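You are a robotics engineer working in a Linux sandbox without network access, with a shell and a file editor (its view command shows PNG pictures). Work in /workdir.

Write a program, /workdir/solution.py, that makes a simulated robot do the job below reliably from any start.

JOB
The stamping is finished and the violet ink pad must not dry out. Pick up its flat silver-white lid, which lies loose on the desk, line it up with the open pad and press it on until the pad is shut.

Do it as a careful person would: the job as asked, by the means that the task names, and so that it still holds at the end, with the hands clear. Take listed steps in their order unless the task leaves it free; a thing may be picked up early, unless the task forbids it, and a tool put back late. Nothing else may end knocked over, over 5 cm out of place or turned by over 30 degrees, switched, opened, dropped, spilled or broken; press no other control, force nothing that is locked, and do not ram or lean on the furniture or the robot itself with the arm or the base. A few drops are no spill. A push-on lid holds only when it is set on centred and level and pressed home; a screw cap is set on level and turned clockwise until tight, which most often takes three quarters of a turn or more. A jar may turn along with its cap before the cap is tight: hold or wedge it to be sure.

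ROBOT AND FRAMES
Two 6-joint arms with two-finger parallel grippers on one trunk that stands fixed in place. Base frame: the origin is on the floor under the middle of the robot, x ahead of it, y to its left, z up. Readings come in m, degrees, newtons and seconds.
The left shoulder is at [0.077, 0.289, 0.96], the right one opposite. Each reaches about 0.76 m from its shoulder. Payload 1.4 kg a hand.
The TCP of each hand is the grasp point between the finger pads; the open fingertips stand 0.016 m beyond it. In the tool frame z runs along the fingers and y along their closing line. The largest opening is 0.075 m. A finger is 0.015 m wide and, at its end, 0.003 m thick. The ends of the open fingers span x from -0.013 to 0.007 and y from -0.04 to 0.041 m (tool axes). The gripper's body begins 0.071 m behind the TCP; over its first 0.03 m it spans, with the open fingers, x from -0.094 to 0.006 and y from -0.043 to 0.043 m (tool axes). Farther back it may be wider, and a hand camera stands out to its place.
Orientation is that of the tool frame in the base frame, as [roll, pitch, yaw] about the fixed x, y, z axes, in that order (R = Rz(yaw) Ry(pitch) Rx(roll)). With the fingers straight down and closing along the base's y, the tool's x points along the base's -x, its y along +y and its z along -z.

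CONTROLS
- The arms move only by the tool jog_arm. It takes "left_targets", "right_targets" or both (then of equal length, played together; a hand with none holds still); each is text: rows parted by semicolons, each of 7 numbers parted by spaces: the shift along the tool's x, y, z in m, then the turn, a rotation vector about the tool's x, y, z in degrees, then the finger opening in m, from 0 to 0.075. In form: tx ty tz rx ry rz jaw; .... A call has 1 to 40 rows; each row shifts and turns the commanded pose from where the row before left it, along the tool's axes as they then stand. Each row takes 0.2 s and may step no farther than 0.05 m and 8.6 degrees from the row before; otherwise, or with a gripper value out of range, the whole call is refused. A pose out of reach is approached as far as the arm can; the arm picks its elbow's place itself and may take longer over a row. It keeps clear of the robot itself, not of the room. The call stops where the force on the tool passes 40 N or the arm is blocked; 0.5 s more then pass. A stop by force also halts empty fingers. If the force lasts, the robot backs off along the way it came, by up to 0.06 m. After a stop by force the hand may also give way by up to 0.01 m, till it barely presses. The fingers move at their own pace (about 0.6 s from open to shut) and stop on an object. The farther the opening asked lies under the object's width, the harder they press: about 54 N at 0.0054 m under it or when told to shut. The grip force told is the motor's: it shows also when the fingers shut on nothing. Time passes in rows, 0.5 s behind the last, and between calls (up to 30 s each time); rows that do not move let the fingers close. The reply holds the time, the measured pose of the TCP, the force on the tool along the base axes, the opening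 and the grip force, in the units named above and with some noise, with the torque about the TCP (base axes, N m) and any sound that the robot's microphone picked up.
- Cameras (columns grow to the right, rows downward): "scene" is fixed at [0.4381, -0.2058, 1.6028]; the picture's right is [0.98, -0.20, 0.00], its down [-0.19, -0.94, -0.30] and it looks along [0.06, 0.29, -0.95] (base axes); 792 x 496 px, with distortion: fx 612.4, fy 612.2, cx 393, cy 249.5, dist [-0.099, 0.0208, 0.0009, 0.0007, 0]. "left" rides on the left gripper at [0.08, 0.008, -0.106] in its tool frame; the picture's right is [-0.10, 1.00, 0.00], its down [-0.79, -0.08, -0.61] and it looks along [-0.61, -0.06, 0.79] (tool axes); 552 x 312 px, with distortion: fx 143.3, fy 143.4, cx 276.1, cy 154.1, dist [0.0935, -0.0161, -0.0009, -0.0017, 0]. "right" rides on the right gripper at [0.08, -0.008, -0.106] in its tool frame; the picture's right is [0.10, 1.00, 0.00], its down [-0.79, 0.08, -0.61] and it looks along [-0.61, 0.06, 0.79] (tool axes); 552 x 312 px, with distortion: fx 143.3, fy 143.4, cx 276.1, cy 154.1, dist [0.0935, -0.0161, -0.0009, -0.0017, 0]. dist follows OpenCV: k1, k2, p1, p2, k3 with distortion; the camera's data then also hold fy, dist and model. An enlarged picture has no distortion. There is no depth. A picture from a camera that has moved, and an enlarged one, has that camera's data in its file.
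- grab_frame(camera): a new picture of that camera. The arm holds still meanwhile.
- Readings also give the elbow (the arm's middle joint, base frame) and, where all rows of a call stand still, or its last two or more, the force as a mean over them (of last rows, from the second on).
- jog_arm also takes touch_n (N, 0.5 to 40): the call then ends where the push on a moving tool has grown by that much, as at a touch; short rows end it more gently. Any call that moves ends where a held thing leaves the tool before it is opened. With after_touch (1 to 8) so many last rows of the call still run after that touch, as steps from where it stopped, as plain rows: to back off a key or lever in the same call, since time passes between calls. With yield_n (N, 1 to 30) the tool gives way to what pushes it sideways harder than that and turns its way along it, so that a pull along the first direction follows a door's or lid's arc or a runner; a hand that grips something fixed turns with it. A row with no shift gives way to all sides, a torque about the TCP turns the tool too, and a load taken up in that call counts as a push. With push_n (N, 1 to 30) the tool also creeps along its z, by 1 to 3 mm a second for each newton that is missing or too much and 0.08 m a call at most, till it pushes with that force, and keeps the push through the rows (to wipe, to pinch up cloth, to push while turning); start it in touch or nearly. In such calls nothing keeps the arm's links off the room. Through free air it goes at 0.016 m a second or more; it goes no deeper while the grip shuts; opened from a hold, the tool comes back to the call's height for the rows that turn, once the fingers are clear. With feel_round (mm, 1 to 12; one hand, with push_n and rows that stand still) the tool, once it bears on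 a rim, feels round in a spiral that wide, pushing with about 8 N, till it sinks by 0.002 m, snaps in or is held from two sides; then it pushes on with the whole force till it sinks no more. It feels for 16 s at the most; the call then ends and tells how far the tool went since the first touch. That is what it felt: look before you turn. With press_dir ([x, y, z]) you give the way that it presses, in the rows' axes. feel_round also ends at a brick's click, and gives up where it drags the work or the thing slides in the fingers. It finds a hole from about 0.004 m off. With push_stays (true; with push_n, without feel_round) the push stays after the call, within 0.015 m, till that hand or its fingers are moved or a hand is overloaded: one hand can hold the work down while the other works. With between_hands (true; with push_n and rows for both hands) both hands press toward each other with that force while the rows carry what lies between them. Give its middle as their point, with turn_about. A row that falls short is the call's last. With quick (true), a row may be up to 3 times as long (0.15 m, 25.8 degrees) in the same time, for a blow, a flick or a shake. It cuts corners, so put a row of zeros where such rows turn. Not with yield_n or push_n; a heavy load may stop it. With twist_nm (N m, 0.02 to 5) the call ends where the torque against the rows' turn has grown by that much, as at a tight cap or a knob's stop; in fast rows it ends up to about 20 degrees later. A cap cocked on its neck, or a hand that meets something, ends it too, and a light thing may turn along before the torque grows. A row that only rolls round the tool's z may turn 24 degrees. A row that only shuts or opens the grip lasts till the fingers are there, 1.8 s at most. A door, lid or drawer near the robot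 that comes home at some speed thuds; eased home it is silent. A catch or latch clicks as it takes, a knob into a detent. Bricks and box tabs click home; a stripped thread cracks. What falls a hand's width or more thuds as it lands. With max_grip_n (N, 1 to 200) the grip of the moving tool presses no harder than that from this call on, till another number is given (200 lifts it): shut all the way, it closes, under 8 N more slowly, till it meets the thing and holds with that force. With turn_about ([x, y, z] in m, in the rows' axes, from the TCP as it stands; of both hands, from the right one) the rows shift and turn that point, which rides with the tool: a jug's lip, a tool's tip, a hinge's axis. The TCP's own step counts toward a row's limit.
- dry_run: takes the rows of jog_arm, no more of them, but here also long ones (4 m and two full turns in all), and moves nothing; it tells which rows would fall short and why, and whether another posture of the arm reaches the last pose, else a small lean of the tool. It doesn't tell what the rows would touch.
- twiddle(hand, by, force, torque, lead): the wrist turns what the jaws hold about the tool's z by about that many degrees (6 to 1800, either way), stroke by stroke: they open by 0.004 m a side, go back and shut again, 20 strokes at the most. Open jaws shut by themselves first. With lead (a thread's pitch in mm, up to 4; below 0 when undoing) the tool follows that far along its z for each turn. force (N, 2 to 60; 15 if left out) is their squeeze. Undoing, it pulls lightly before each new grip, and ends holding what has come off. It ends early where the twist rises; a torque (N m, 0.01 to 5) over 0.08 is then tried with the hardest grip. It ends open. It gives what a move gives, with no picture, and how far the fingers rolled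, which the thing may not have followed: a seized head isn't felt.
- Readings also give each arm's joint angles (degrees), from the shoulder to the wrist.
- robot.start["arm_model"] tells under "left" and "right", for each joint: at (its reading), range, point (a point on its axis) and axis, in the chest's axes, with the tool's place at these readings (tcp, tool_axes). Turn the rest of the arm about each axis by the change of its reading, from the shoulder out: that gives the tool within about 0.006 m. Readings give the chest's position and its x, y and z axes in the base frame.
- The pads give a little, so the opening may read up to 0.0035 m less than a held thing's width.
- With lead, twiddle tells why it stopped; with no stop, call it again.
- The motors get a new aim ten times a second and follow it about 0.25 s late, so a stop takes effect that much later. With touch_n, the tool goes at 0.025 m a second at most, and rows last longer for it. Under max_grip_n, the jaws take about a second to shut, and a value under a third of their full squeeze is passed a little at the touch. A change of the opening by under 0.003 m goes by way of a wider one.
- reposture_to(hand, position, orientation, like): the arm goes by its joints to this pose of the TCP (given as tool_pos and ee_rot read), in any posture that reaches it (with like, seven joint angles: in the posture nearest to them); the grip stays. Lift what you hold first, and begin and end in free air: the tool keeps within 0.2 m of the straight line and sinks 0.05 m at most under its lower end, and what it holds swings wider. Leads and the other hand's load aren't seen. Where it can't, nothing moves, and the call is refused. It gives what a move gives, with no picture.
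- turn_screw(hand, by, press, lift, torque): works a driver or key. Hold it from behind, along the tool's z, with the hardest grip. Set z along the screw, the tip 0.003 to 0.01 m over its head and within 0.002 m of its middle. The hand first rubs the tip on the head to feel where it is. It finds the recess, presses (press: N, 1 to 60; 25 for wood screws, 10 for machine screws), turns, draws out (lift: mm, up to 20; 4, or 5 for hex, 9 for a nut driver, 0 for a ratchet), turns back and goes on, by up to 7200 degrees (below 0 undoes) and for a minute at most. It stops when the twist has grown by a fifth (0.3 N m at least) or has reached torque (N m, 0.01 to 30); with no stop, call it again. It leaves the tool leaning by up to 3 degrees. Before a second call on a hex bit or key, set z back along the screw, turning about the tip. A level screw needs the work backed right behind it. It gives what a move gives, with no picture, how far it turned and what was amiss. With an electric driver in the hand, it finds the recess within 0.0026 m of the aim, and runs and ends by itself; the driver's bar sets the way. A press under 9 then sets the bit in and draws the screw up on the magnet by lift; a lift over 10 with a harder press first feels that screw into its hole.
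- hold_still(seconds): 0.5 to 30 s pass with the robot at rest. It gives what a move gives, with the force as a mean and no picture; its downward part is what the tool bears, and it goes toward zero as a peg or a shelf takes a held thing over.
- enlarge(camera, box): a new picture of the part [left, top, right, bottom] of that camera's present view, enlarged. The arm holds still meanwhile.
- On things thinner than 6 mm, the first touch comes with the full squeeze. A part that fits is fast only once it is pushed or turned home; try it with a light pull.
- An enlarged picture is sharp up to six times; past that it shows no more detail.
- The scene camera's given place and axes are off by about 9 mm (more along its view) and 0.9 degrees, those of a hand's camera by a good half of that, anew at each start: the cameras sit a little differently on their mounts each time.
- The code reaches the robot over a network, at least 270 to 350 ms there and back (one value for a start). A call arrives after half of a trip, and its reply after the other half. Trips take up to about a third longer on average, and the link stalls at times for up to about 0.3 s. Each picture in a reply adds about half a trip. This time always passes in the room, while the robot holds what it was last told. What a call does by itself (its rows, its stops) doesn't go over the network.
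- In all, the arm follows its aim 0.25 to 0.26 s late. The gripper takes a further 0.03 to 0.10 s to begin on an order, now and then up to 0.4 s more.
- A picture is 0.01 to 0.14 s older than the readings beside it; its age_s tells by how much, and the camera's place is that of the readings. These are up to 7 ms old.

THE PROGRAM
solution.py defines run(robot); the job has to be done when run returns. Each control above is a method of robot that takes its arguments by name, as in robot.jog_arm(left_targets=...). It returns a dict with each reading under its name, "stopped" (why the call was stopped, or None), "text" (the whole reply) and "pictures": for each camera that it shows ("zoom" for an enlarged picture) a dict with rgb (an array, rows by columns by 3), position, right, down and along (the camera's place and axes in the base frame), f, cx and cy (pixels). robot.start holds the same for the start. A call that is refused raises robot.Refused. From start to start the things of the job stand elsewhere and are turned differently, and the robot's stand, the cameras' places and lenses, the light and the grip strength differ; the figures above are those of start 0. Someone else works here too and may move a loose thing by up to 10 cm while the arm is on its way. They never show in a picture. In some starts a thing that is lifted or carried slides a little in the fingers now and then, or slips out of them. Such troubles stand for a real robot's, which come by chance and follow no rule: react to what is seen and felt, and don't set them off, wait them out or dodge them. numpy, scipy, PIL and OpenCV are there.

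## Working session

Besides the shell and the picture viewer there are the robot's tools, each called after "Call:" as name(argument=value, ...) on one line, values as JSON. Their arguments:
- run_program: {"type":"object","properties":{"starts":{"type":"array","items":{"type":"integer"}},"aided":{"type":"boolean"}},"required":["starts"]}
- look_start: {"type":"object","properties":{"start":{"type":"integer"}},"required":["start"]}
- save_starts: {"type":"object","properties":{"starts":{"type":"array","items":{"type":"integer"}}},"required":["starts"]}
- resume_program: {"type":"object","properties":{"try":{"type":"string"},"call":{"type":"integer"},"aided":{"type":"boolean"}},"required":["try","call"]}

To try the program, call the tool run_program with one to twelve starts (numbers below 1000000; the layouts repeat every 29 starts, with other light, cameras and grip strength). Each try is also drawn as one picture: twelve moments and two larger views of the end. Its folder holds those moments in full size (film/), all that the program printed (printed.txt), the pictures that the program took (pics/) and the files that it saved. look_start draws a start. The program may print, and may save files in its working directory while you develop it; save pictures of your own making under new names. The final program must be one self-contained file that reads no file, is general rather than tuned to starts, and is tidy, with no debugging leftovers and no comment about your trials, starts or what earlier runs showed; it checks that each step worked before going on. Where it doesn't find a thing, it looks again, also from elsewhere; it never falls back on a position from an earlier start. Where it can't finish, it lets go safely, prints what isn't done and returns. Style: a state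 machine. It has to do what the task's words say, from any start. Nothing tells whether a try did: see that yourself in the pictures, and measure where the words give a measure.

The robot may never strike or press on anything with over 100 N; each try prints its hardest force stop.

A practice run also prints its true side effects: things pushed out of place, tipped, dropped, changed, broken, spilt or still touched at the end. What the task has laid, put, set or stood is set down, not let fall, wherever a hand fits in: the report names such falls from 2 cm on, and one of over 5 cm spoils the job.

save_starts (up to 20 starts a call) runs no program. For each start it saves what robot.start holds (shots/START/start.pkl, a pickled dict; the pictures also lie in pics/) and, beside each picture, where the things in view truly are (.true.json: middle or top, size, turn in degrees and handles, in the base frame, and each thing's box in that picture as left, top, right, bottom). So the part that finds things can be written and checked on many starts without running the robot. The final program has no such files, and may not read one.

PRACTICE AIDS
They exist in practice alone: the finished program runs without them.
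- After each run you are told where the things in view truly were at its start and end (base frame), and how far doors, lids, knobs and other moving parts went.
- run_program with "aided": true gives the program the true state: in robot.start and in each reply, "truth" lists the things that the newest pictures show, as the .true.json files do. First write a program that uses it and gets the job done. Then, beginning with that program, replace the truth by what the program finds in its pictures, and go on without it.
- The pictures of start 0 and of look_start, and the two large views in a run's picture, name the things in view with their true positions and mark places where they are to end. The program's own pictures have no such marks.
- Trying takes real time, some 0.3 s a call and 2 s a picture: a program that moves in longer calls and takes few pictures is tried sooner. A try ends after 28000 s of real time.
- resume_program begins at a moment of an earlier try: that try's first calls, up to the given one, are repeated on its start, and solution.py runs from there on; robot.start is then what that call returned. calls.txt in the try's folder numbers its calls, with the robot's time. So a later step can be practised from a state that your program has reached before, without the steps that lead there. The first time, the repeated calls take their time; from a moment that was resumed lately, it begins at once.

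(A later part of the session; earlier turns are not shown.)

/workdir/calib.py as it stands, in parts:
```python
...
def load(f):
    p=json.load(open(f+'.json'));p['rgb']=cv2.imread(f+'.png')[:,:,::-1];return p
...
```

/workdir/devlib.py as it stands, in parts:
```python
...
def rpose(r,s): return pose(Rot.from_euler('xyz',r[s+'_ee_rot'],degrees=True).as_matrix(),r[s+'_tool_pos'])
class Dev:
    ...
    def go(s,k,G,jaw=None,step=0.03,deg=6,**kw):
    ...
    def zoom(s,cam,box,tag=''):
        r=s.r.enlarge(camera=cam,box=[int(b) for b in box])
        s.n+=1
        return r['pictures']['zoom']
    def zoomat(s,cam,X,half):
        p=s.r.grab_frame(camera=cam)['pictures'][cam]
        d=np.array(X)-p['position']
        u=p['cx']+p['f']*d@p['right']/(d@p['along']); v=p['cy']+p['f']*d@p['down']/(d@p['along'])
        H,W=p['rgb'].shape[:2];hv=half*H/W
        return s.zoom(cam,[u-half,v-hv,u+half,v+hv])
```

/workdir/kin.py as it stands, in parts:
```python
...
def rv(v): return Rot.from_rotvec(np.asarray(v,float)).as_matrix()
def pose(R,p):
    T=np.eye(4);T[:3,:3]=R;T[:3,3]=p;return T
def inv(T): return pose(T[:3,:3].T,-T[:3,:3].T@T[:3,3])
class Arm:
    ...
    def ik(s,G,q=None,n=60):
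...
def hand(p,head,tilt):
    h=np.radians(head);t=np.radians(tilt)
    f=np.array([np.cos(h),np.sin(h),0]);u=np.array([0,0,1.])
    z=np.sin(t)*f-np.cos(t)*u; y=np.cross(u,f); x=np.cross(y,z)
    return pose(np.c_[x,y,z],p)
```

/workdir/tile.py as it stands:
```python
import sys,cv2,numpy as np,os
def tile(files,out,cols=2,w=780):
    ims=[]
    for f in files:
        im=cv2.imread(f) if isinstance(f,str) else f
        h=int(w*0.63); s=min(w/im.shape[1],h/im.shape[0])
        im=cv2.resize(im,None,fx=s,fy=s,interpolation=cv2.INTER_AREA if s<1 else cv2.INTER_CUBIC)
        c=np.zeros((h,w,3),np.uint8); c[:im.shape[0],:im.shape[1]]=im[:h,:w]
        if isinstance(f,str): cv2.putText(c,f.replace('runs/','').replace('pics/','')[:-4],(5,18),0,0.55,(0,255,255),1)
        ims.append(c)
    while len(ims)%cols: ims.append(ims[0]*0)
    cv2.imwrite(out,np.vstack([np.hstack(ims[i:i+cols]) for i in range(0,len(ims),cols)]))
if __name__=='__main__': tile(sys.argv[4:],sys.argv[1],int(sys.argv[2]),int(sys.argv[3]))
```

View /workdir/mine/a.png

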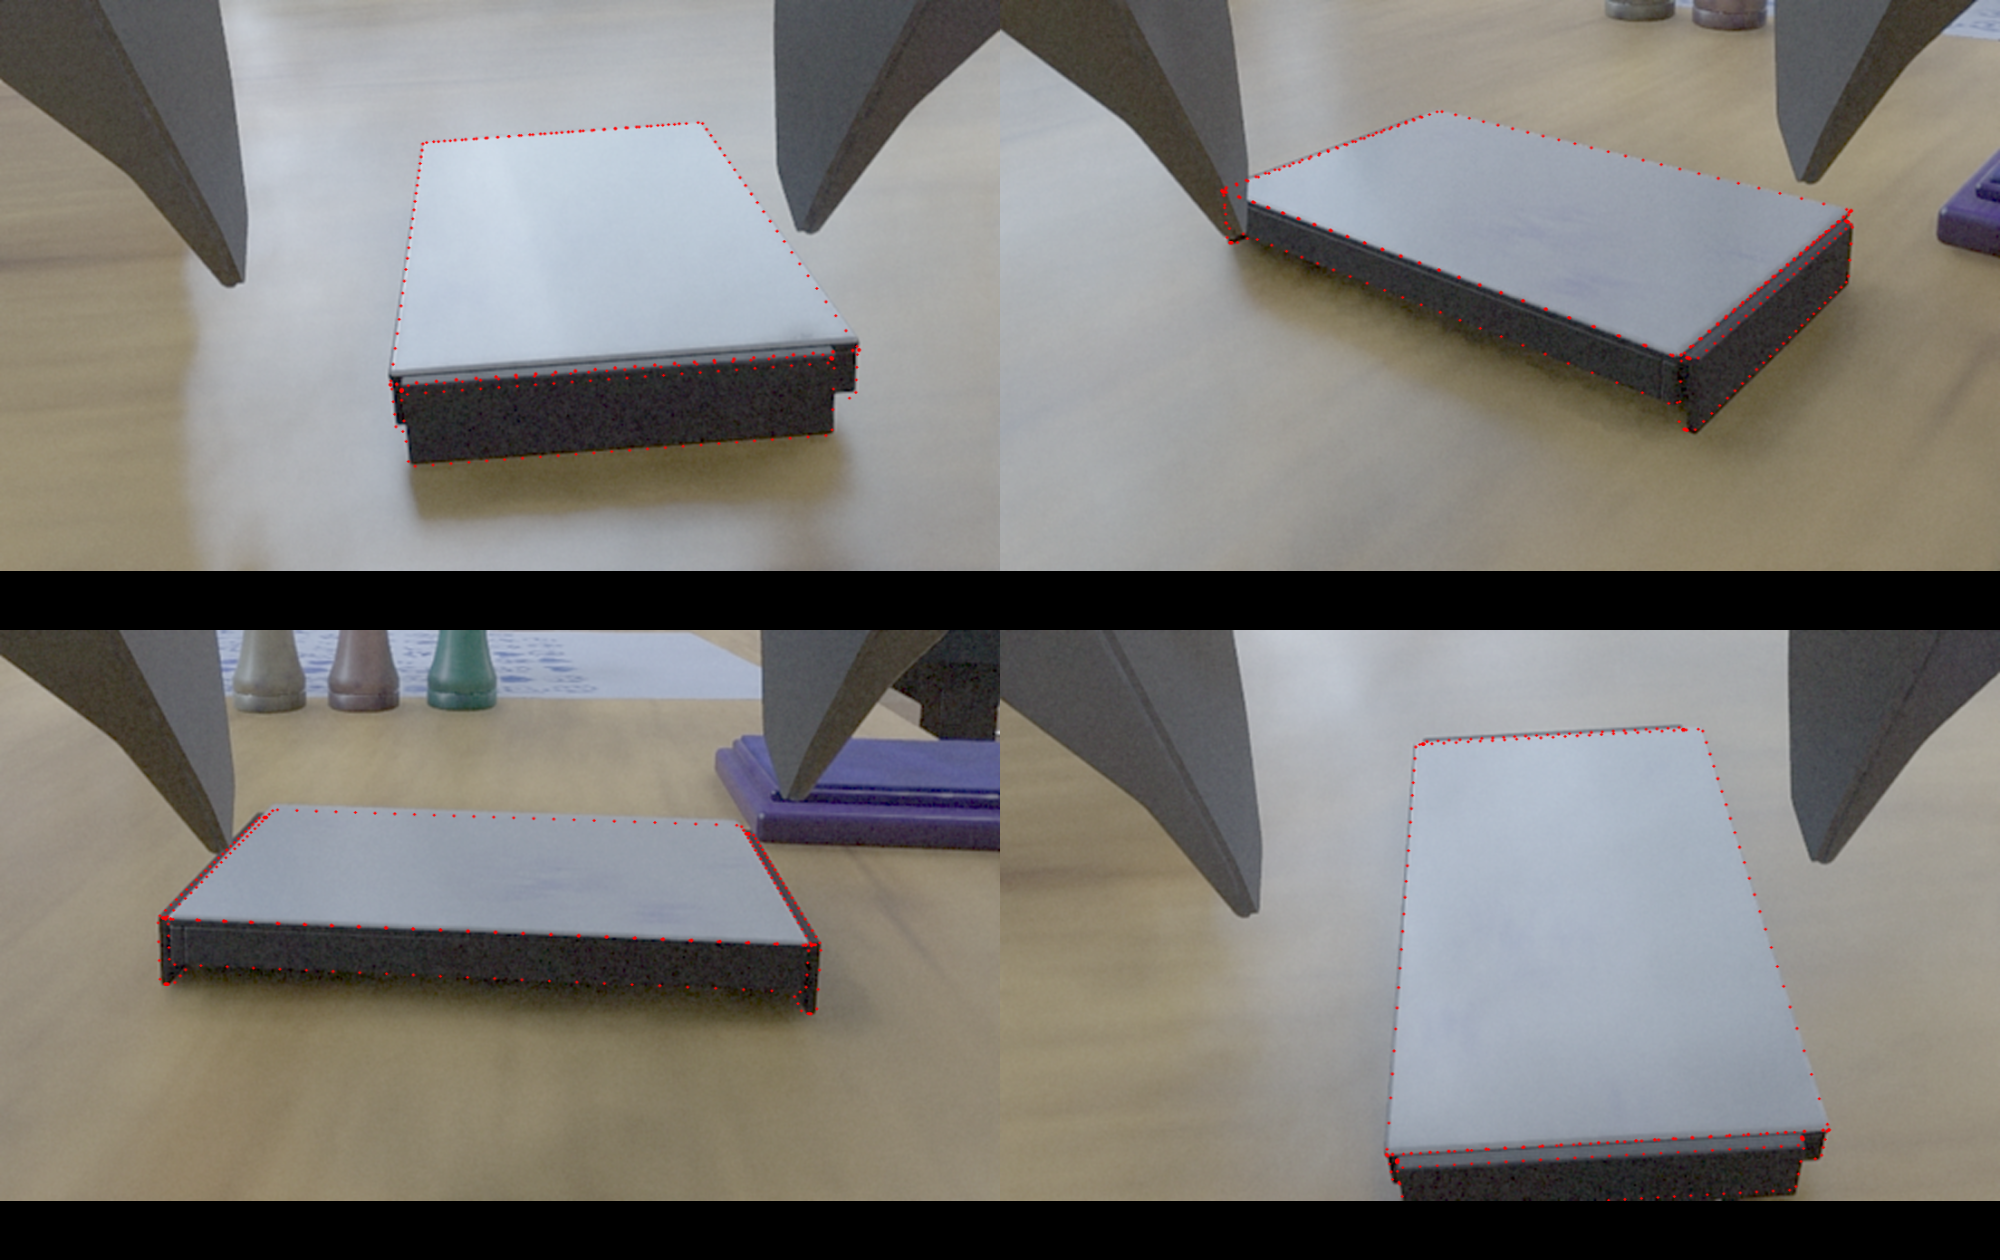

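View /workdir/mine/b.png

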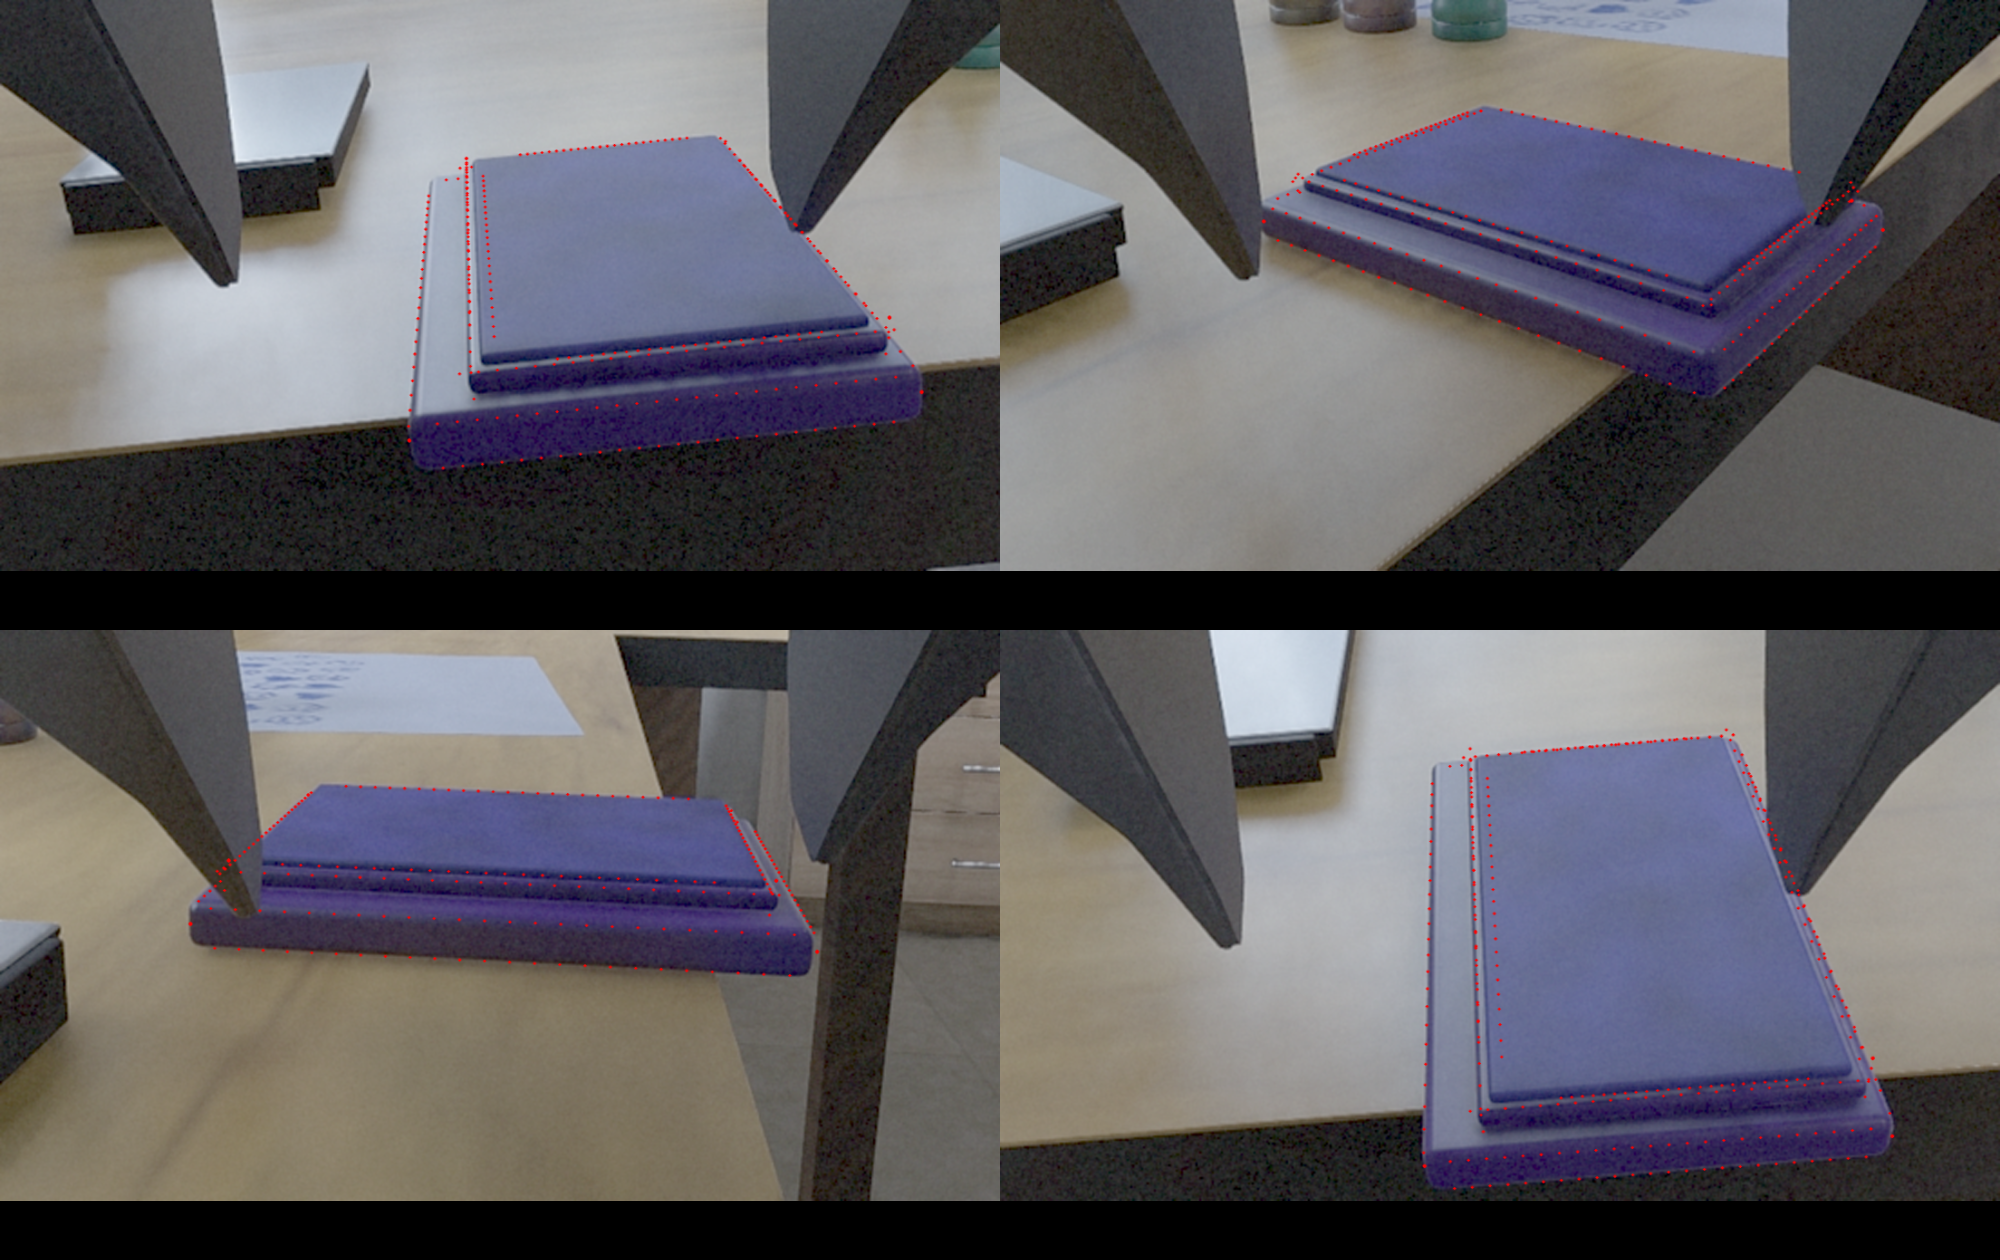

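```bash
cd /workdir; python3 - <<'E'
s=open('devlib.py').read()
s=s.replace("return s.zoom(cam,[u-half,v-hv,u+half,v+hv])","u=np.clip(u,half,W-half);v=np.clip(v,hv,H-hv)\n        return s.zoom(cam,[u-half,v-hv,u+half,v+hv])")
open('devlib.py','w').write(s)
E
cat > t2.py <<'E'
from kin import *
import pickle
np.set_printoptions(precision=3,suppress=True,linewidth=150)
d=pickle.load(open('shots/3/start.pkl','rb'))
A={s:Arm(d,s) for s in ['left','right']}
# left: lid held up, underside towards the right arm
for roll in [45,60,75,90]:
    G=hand([0.42,0.06,0.92],0,25); G[:3,:3]=rv([-np.radians(roll),0,0])@G[:3,:3]
    q,e=A['left'].ik(G);print(roll,np.degrees(q),e,G[:3,2])
for h,t in [(90,45),(80,40),(60,40),(110,40)]:
    G=hand([0.45,0.0,0.92],h,t);q,e=A['right'].ik(G);print(h,t,np.degrees(q),e)
E
python3 t2.py
cat > probe.py <<'E'
def goto(D,k,G,n=2,**kw):
    D.go(k,G,**kw)
    for i in range(n):
        C=G@inv(rpose(D.last,k))
        D.go(k,C@D.cmd[k])
def run(robot):
    D=Dev(robot)
    D.go('right',hand([0.30,-0.3,1.0],0,0))
    P=pose(Rot.from_euler('xyz',[4.3,-1.5,-92.9],degrees=True).as_matrix(),[0.374,-0.014,0.767])@pose(rv([0,0,np.pi/2]),[0,0,0])
    D.go('left',hand([0.36,0.0,0.87],0,30))
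    for G,half,at in [(hand([0.03,0.0,0.035],0,52),60,[-0.0475,0,0.006]),(hand([0.04,0.0,0.04],0,25),60,[-0.03,0,0.01]),(hand([0.04,0.0,0.04],0,-10),70,[-0.02,0,0.01])]:
        goto(D,'left',P@G,1)
        D.zoomat('left',(P@np.r_[at,1])[:3],half)
    D.go('left',hand([0.43,0.06,0.85],0,25))
    L=pose(Rot.from_euler('xyz',[3.3,-0.7,-93.2],degrees=True).as_matrix(),[0.479,0.066,0.761])@pose(rv([0,0,np.pi/2]),[0,0,0])
    goto(D,'left',L@hand([-0.01,-0.002,0.045],0,25))
    D.zoomat('left',L[:3,3],75)
    goto(D,'left',L@hand([-0.01,-0.002,0.022],0,25),step=0.01)
    D.zoomat('left',L[:3,3],75)
    D.go('left',D.cmd['left'],jaw=0.0,max_grip_n=25)
    print(D.last['text'])
    D.zoomat('left',L[:3,3],75)
    G=D.cmd['left'].copy();G[2,3]+=0.05;D.go('left',G)
    D.zoomat('left',G[:3,3],75)
    G=hand([0.42,0.06,0.92],0,25);D.go('left',G)
    for roll in [0,75]:
        G=hand([0.42,0.06,0.92],0,25); G[:3,:3]=rv([-np.radians(roll),0,0])@G[:3,:3]
        D.go('left',G)
        D.go('right',hand([0.42,-0.12,0.92],90,45))
        D.go('right',hand([0.43,-0.01,0.91],90,45))
        D.zoomat('right',G[:3,3],50)
        D.go('right',hand([0.43,-0.01,0.88],90,55))
        D.zoomat('right',G[:3,3],50)
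        D.go('right',hand([0.40,-0.01,0.92],70,40))
        D.zoomat('right',G[:3,3],50)
        D.go('right',hand([0.42,-0.12,0.92],90,45))
E
cat kin.py devlib.py probe.py > solution.py
```

```text
45 [ 20.019  13.11  120.114   2.885  62.792  41.672] 1.1740767304462424e-07 [ 0.423 -0.641 -0.641]
60 [ 15.785  15.927 128.85  -18.626  50.201  51.23 ] 1.31206941167487e-06 [ 0.423 -0.785 -0.453]
75 [ 13.027  24.459 135.605 -49.004  40.762  67.285] 1.3468966118742503e-06 [ 0.423 -0.875 -0.235]
90 [ 12.072  40.211 136.821 -87.029  37.091  90.005] 1.400494094753425e-07 [ 0.423 -0.906 -0.   ]
90 45 [ 28.724  33.22   80.935  40.184  51.671 -52.239] 2.376174517082861e-06
80 40 [ 31.159  31.27   82.826  37.     61.049 -41.243] 2.1162595898998048e-07
60 40 [ 33.824  26.182  91.847  24.991  73.519 -20.646] 1.4848303903947073e-07
110 40 [ 29.148  47.105  54.555  70.751  50.607 -78.146] 2.275890332147637e-06
```

Call:
run_program(starts=[3], aided=true)

```text
start 3: the program ran to its end; ended at 68 s after 56 calls; force stops 1, the hardest at 40 N; side effects: violet pad lid is still touched; picture: runs/005_start3/film.png
truly, at the start (base frame, m): violet ink pad middle [0.377, -0.003, 0.766], turned -90.0 degrees; lid of the violet ink pad middle [0.48, 0.08, 0.766], turned -90.0 degrees; teal smile stamp middle [0.503, -0.123, 0.782], turned -90.0 degrees; cover of the teal stamp middle [0.503, -0.123, 0.763], turned -90.0 degrees; pink wink stamp middle [0.538, -0.115, 0.782], turned -50.0 degrees; cover of the pink stamp middle [0.538, -0.115, 0.763], turned -50.0 degrees; cream heart stamp middle [0.571, -0.109, 0.782], turned -100.0 degrees; half stamped sheet middle [0.523, -0.241, 0.76], its own corners [[0.363, -0.155, 0.76], [0.389, -0.364, 0.76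], [0.684, -0.327, 0.76], [0.658, -0.119, 0.761]], 100% lying open; cover of the cream stamp middle [0.571, -0.109, 0.763], turned -100.0 degrees
truly, at the end (base frame, m): violet ink pad middle [0.473, -0.02, 0.766], turned -88.0 degrees; lid of the violet ink pad middle [0.444, 0.075, 0.933], turned 89.0 degrees; teal smile stamp middle [0.503, -0.123, 0.782], turned -90.0 degrees; cover of the teal stamp middle [0.503, -0.123, 0.763], turned -90.0 degrees; pink wink stamp middle [0.538, -0.115, 0.782], turned -50.0 degrees; cover of the pink stamp middle [0.538, -0.115, 0.763], turned -50.0 degrees; cream heart stamp middle [0.571, -0.109, 0.782], turned -100.0 degrees; cover of the cream stamp middle [0.571, -0.109, 0.763], turned -100.0 degrees; half stamped sheet middle [0.523, -0.241, 0.76], its own corners [[0.363, -0.155, 0.76], [0.389, -0.364, 0.76], [0.684, -0.327, 0.76], [0.658, -0.119, 0.761]], 100% lying open
right_moment: [0.03, 0.0, 0.01]
right_finger_gap: 0.0749
right_grip_force: 0.1
right_joint angles: [0.5, 2.4, 0.0, 98.0, 79.3, 90.6, 0.6]
right_elbow: [0.0911, -0.3, 1.2242]
left joints allow a turn about the tool's z of: [150.0, -90.0]
chest position: [0.0, -0.0001, 0.9601]
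chest axes: [[1.0, 0.0, 0.0], [0.0, 1.0, 0.0], [0.0, 0.0, 1.0]]
stops so far: 1, the hardest at 40 N
t 34.9 left err mm [5.3889 3.1753 7.7111] deg [ 1.271  -0.7751  0.0662] F [5.3, -2.6, -1.9] gap 0.0069 stop None [32.1, 37.0, 0.0, 93.0, 25.5, 103.0, 26.2]
t 37.7 left err mm [2.3 1.4 5.1] deg [ 0.9914 -0.4095 -0.6316] F [0.7, 0.2, -1.4] gap 0.0069 stop None [36.1, 25.4, 0.0, 86.4, 47.6, 105.1, 32.4]
t 38.8 left err mm [2.3 1.3 5.1] deg [ 0.9914 -0.4095 -0.6316] F [0.2, 0.2, -0.9] gap 0.0069 stop None [36.1, 25.4, 0.0, 86.4, 47.6, 105.1, 32.4]
t 43.0 right err mm [-0.4 -3.7 -1.8] deg [-0.9004 -0.2122 -0.4105] F [-6.2, -0.6, -1.2] gap 0.0749 stop None [14.4, 19.8, 0.0, 99.8, 46.4, 47.7, -69.8]
t 44.7 right err mm [-1.1 -3.2 -1.1] deg [-0.1995 -0.1424  0.2588] F [-6.0, -2.3, -0.5] gap 0.0749 stop None [28.6, 28.4, 0.0, 90.9, 35.5, 51.8, -52.9]
t 47.1 right err mm [ 2.7 -1.3  3.5] deg [-0.5754 -1.3398  0.2228] F [2.1, 0.7, 2.1] gap 0.0749 stop None [25.8, 28.6, 0.0, 101.8, 17.6, 43.3, -51.0]
t 50.2 right err mm [ -1.2  -3.4 -13.7] deg [-0.9822  0.5188  0.4271] F [0.3, -1.0, -2.7] gap 0.0749 stop None [34.9, 19.1, 0.0, 104.0, 23.6, 68.6, -28.9]
t 52.9 right err mm [-0.5 -1.2 -1.8] deg [-0.9985 -0.5732 -0.2607] F [-6.5, 0.2, -1.0] gap 0.0749 stop None [14.9, 19.6, 0.0, 100.1, 45.6, 48.0, -69.4]
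t 56.4 left err mm [ 4.5 -0.3 16.7] deg [ 0.7281 -2.217   0.02  ] F [-1.5, 0.3, 3.1] gap 0.0069 stop None [13.1, 21.4, 0.0, 134.3, -45.4, 41.3, 65.6]
t 57.5 right err mm [-0.4 -1.2 -1.7] deg [-0.9983 -0.6445 -0.3308] F [-2.6, -0.7, -0.9] gap 0.0749 stop None [14.9, 19.6, 0.0, 100.1, 45.6, 48.0, -69.4]
t 59.2 right err mm [-2.4 -1.2 -2.8] deg [-0.4998 -0.0723  0.2296] F [-8.1, -4.4, -1.2] gap 0.0749 stop None [29.0, 28.4, 0.0, 91.1, 35.0, 52.1, -52.4]
t 61.6 right err mm [ 3.   0.9 -0.3] deg [-0.5799 -1.2805  0.0044] F [-2.9, -0.6, 1.9] gap 0.0749 stop None [26.1, 29.1, 0.0, 102.0, 16.5, 43.6, -50.4]
t 64.7 right err mm [  1.5  -2.  -13.8] deg [-0.7254  0.346   0.0637] F [0.7, -0.6, -4.3] gap 0.0749 stop None [34.9, 19.6, 0.0, 103.7, 23.2, 68.6, -28.7]
t 67.6 right err mm [-0.2 -1.2 -3.6] deg [-0.7989 -0.6422 -0.4319] F [-8.0, 0.4, -2.9] gap 0.0749 stop None [14.8, 19.6, 0.0, 100.5, 45.0, 47.9, -69.2]
```

```bash
cd /workdir; head -20 runs/005_start3/printed.txt; Z=$(ls runs/005_start3/pics/*zoom.png); echo $Z; python3 - <<'E'
import glob,cv2,numpy as np
from tile import tile
ims=[]
for f in sorted(glob.glob('runs/005_start3/pics/*zoom.png')):
    im=(255*(cv2.imread(f)[::-1,::-1]/255.)**0.5).astype(np.uint8).copy();cv2.putText(im,f[-12:-4],(5,18),0,0.6,(0,255,255),1);ims.append(im)
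tile(ims,'mine/a.png',3,552)
E
```

```text
t 2.1 right err mm [ 0.5  1.1 -2. ] deg [-0.6003 -0.2995 -0.1016] F [3.4, 0.0, 1.2] gap 0.0749 stop None [0.6, 2.5, 0.0, 97.9, 79.3, 90.6, 0.6]
t 4.7 left err mm [-2.2  1.8  0.7] deg [ 0.0885  0.3996 -0.4503] F [-2.8, 5.6, 0.1] gap 0.0749 stop None [49.6, 25.0, 0.0, 100.4, 34.3, 112.0, 45.1]
t 6.6 left err mm [ 1.7945 -0.7905  4.1619] deg [-0.8912  0.2678  0.3254] F [-0.2, 2.1, 2.9] gap 0.0749 stop None [52.9, 33.2, 0.0, 119.6, -17.2, 128.6, 35.4]
t 7.7 left err mm [ 2.6648 -1.8558  3.6192] deg [-1.1684  0.143   0.1616] F [1.1, 0.2, 2.9] gap 0.0749 stop None [53.2, 34.0, 0.0, 120.0, -18.8, 128.9, 34.5]
t 10.6 left err mm [ 0.4022 -0.0549  2.2281] deg [-0.089  -0.508  -0.2811] F [-0.2, 0.5, -0.3] gap 0.0749 stop None [45.1, 38.3, 0.0, 94.2, 23.6, 108.4, 38.4]
t 11.6 left err mm [ 1.0244 -0.7113  2.9525] deg [ 0.0985 -0.6256 -0.3158] F [-2.7, 3.5, 1.0] gap 0.0749 stop None [45.1, 38.9, 0.0, 93.4, 24.3, 108.4, 38.7]
t 15.0 left err mm [ 1.3022 -2.1549  2.6281] deg [-0.2329 -0.787   0.1675] F [-8.6, 6.6, 0.2] gap 0.0749 stop None [37.5, 70.7, 0.0, 32.9, 79.6, 85.8, 34.6]
t 16.1 left err mm [-0.566  -1.1243  1.4294] deg [ 0.0831 -0.602   0.0843] F [-9.9, 6.7, 0.0] gap 0.0749 stop None [37.4, 70.9, 0.0, 33.4, 79.9, 85.7, 34.2]
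t 19.2 left err mm [ 0.6 -3.  -4.3] deg [-0.183   0.6997  0.1166] F [5.3, -4.0, -1.1] gap 0.0749 stop None [35.3, 32.4, 0.0, 94.2, 33.1, 103.7, 33.0]
t 20.5 left err mm [ 1.7356 -2.1461  3.5291] deg [-0.3832 -0.5851  0.1292] F [-3.5, 1.1, 2.8] gap 0.0749 stop None [32.3, 37.9, 0.0, 95.8, 20.1, 102.8, 26.4]
t 21.6 left err mm [ 1.6022 -2.1197  2.4259] deg [-0.2896 -0.3919  0.0974] F [2.2, -1.4, 2.4] gap 0.0749 stop None [32.1, 38.5, 0.0, 95.8, 20.4, 102.6, 26.2]
t 22.7 left err mm [ 1.5307 -2.261   1.6639] deg [-0.2013 -0.2985  0.0651] F [2.5, -1.8, -0.3] gap 0.0749 stop None [32.2, 38.4, 0.0, 95.8, 20.4, 102.7, 26.2]
t 25.1 left err mm [ 2.4293 -2.4921 13.5893] deg [-0.3066 -0.7882 -0.1234] F [-3.0, 1.6, 5.0] gap 0.0749 stop None [32.3, 39.6, 0.0, 96.3, 17.7, 102.9, 26.2]
t 26.6 left err mm [ 6.2507  1.6486 15.8303] deg [ 0.53   -1.5347 -0.0309] F [-0.5, 0.1, 0.7] gap 0.0749 stop stopped in row 1 (left hand): the force on the tool passed its limit at 40 N (the readings are from after the stop); the commanded pose is now the measured one [31.8, 41.0, 0.0, 96.7, 16.4, 103.6, 25.5]
t 27.6 left err mm [ 8.8889  3.0753 17.8111] deg [ 0.7635 -2.0496  0.1479] F [0.1, 0.5, 2.0] gap 0.0749 stop None [32.0, 41.0, 0.0, 96.7, 16.3, 103.2, 26.1]
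t 32.6 left err mm [ 8.1889  3.3753 17.6111] deg [ 0.862  -1.854   0.1928] F [-1.5, 2.2, 1.6] gap 0.0069 stop None [32.0, 41.0, 0.0, 96.7, 16.6, 103.2, 26.1]
time: 32.6
left_tool_pos: [0.4694, 0.0664, 0.7843]
left_ee_rot: [-179.6, 28.6, 177.2]
left_force: [-1.5, 2.2, 1.6]
runs/005_start3/pics/007_zoom.png runs/005_start3/pics/012_zoom.png runs/005_start3/pics/016_zoom.png runs/005_start3/pics/024_zoom.png runs/005_start3/pics/030_zoom.png runs/005_start3/pics/033_zoom.png runs/005_start3/pics/037_zoom.png runs/005_start3/pics/045_zoom.png runs/005_start3/pics/048_zoom.png runs/005_start3/pics/052_zoom.png runs/005_start3/pics/059_zoom.png runs/005_start3/pics/063_zoom.png runs/005_start3/pics/066_zoom.png
```

View /workdir/mine/a.png

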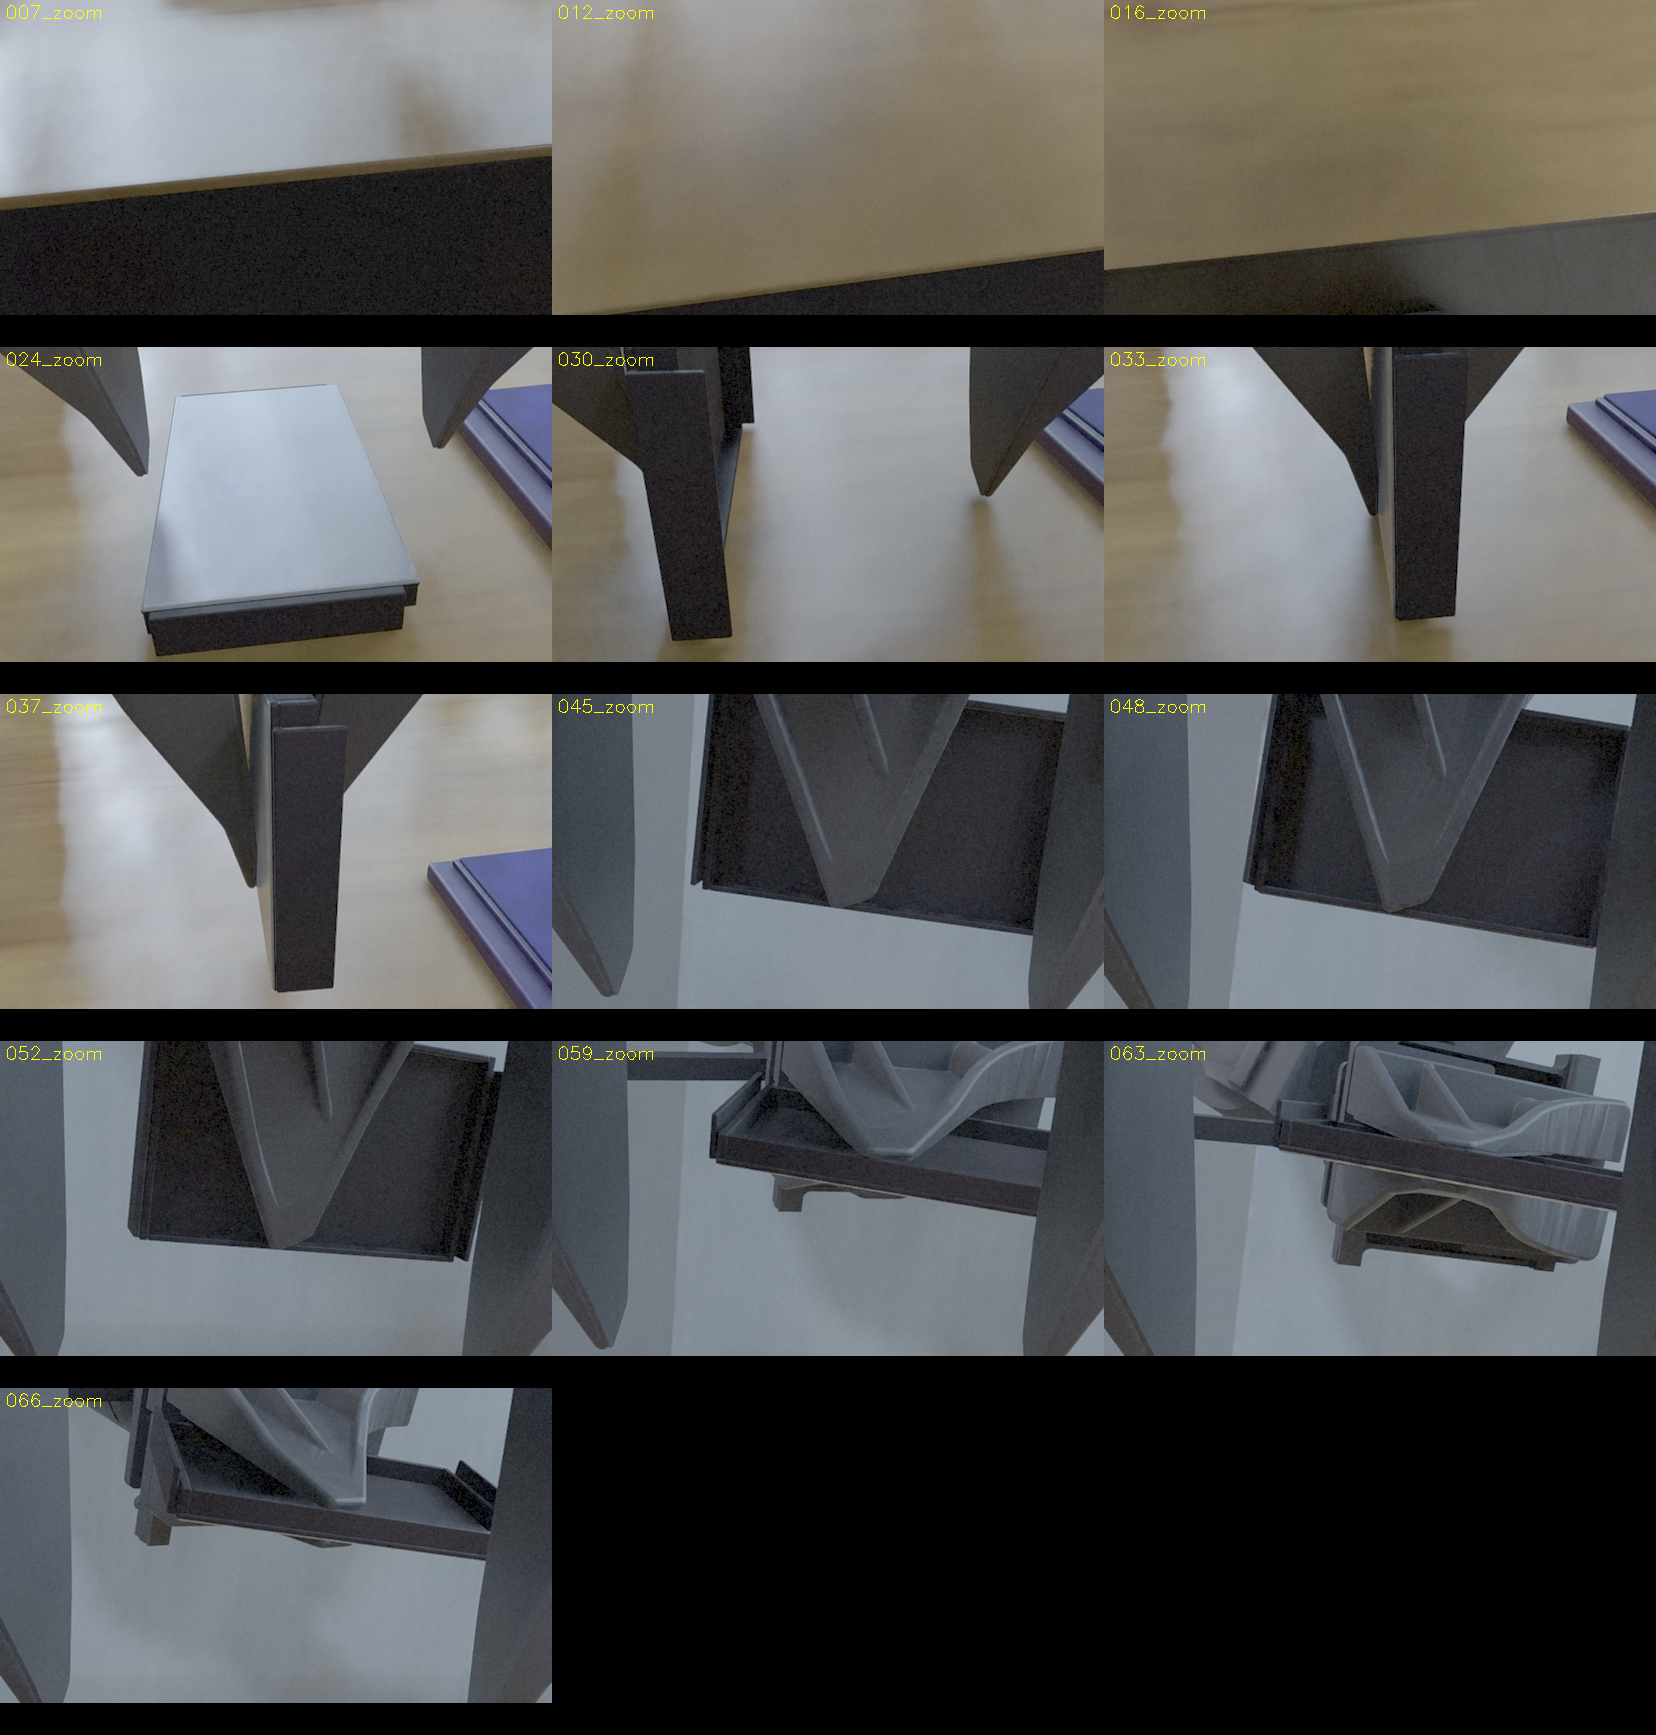

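```bash
cd /workdir; python3 - <<'E'
import cv2,numpy as np
def crop(f,box,s,g=0.45):
    im=cv2.imread(f)[::-1,::-1]; im=cv2.GaussianBlur(im.astype(np.float32),(0,0),0.5)
    x0,y0,x1,y1=box; c=cv2.resize(im[y0:y1,x0:x1],None,fx=s,fy=s,interpolation=cv2.INTER_CUBIC)
    c=np.clip(c/np.percentile(c,99.5),0,1)**g*255
    return c.astype(np.uint8)
R='runs/004_start3/pics/'
a=crop(R+'034_zoom.png',(215,160,525,270),5);b=crop(R+'045_zoom.png',(150,120,460,200),5);c=crop(R+'012_zoom.png',(195,170,505,265),5)
cv2.imwrite('mine/a.png',np.vstack([a,b,c]))
E
```

```text
(no output)
```

View /workdir/mine/a.png

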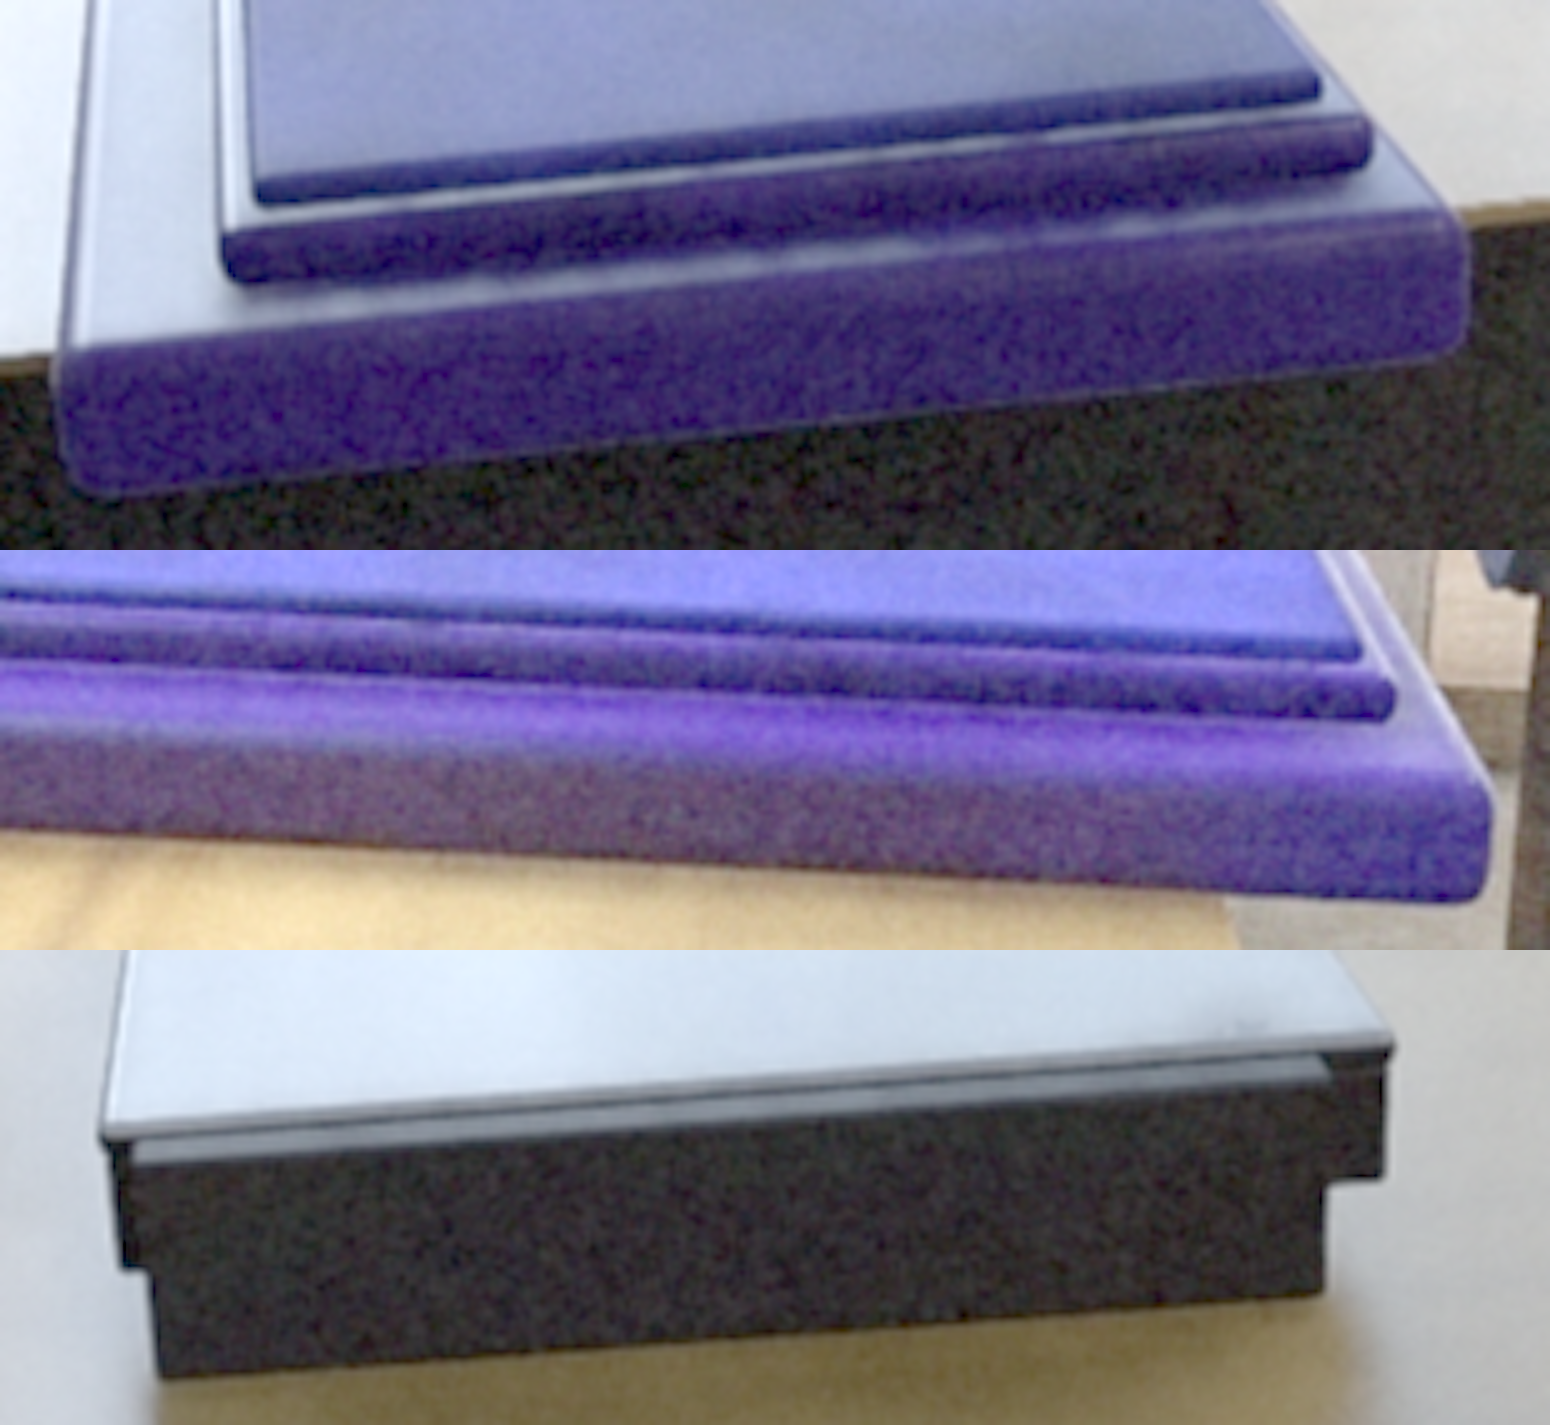

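```bash
cd /workdir; cat > ortho.py <<'E'
import pickle,numpy as np,cv2
def ortho(p,z=0.76,x=(0.0,1.0),y=(-0.55,0.55),res=0.002):
    X,Y=np.meshgrid(np.arange(x[1],x[0],-res),np.arange(y[1],y[0],-res),indexing='ij')
    W=np.stack([X,Y,X*0+z],-1)-p['position'];C=W@np.c_[p['right'],p['down'],p['along']]
    a=C[...,0]/C[...,2];b=C[...,1]/C[...,2];r=a*a+b*b;k=p['dist'];g=1+k[0]*r+k[1]*r*r
    u=p['cx']+p['f']*(a*g+2*k[2]*a*b+k[3]*(r+2*a*a));v=p['cy']+p['fy']*(b*g+k[2]*(r+2*b*b)+2*k[3]*a*b)
    im=cv2.remap(p['rgb'][:,:,::-1].copy(),u.astype('f4'),v.astype('f4'),cv2.INTER_LINEAR)
    im=(255*(im/255.)**0.6).astype('u1')
    for t in np.arange(-0.5,1.01,0.1):
        i=int((x[1]-t)/res);j=int((y[1]-t)/res)
        cv2.line(im,(0,i),(8,i),(0,0,255));cv2.putText(im,'%.1f'%t,(10,i+4),0,0.4,(0,0,255))
        cv2.line(im,(j,0),(j,2000),(0,0,255) if abs(t-0.3)<1e-6 else (90,90,90));cv2.putText(im,'%.1f'%t,(j-8,12),0,0.4,(0,0,255))
    return im
ims=[]
for s in [0,3,6,24,25,26]:
    im=ortho(pickle.load(open(f'shots/{s}/start.pkl','rb'))['pictures']['scene']);cv2.putText(im,str(s),(480,480),0,0.8,(0,255,255),2);ims.append(im)
cv2.imwrite('mine/a.png',np.vstack([np.hstack(ims[:3]),np.hstack(ims[3:])]))
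E
python3 ortho.py
```

```text
(no output)
```

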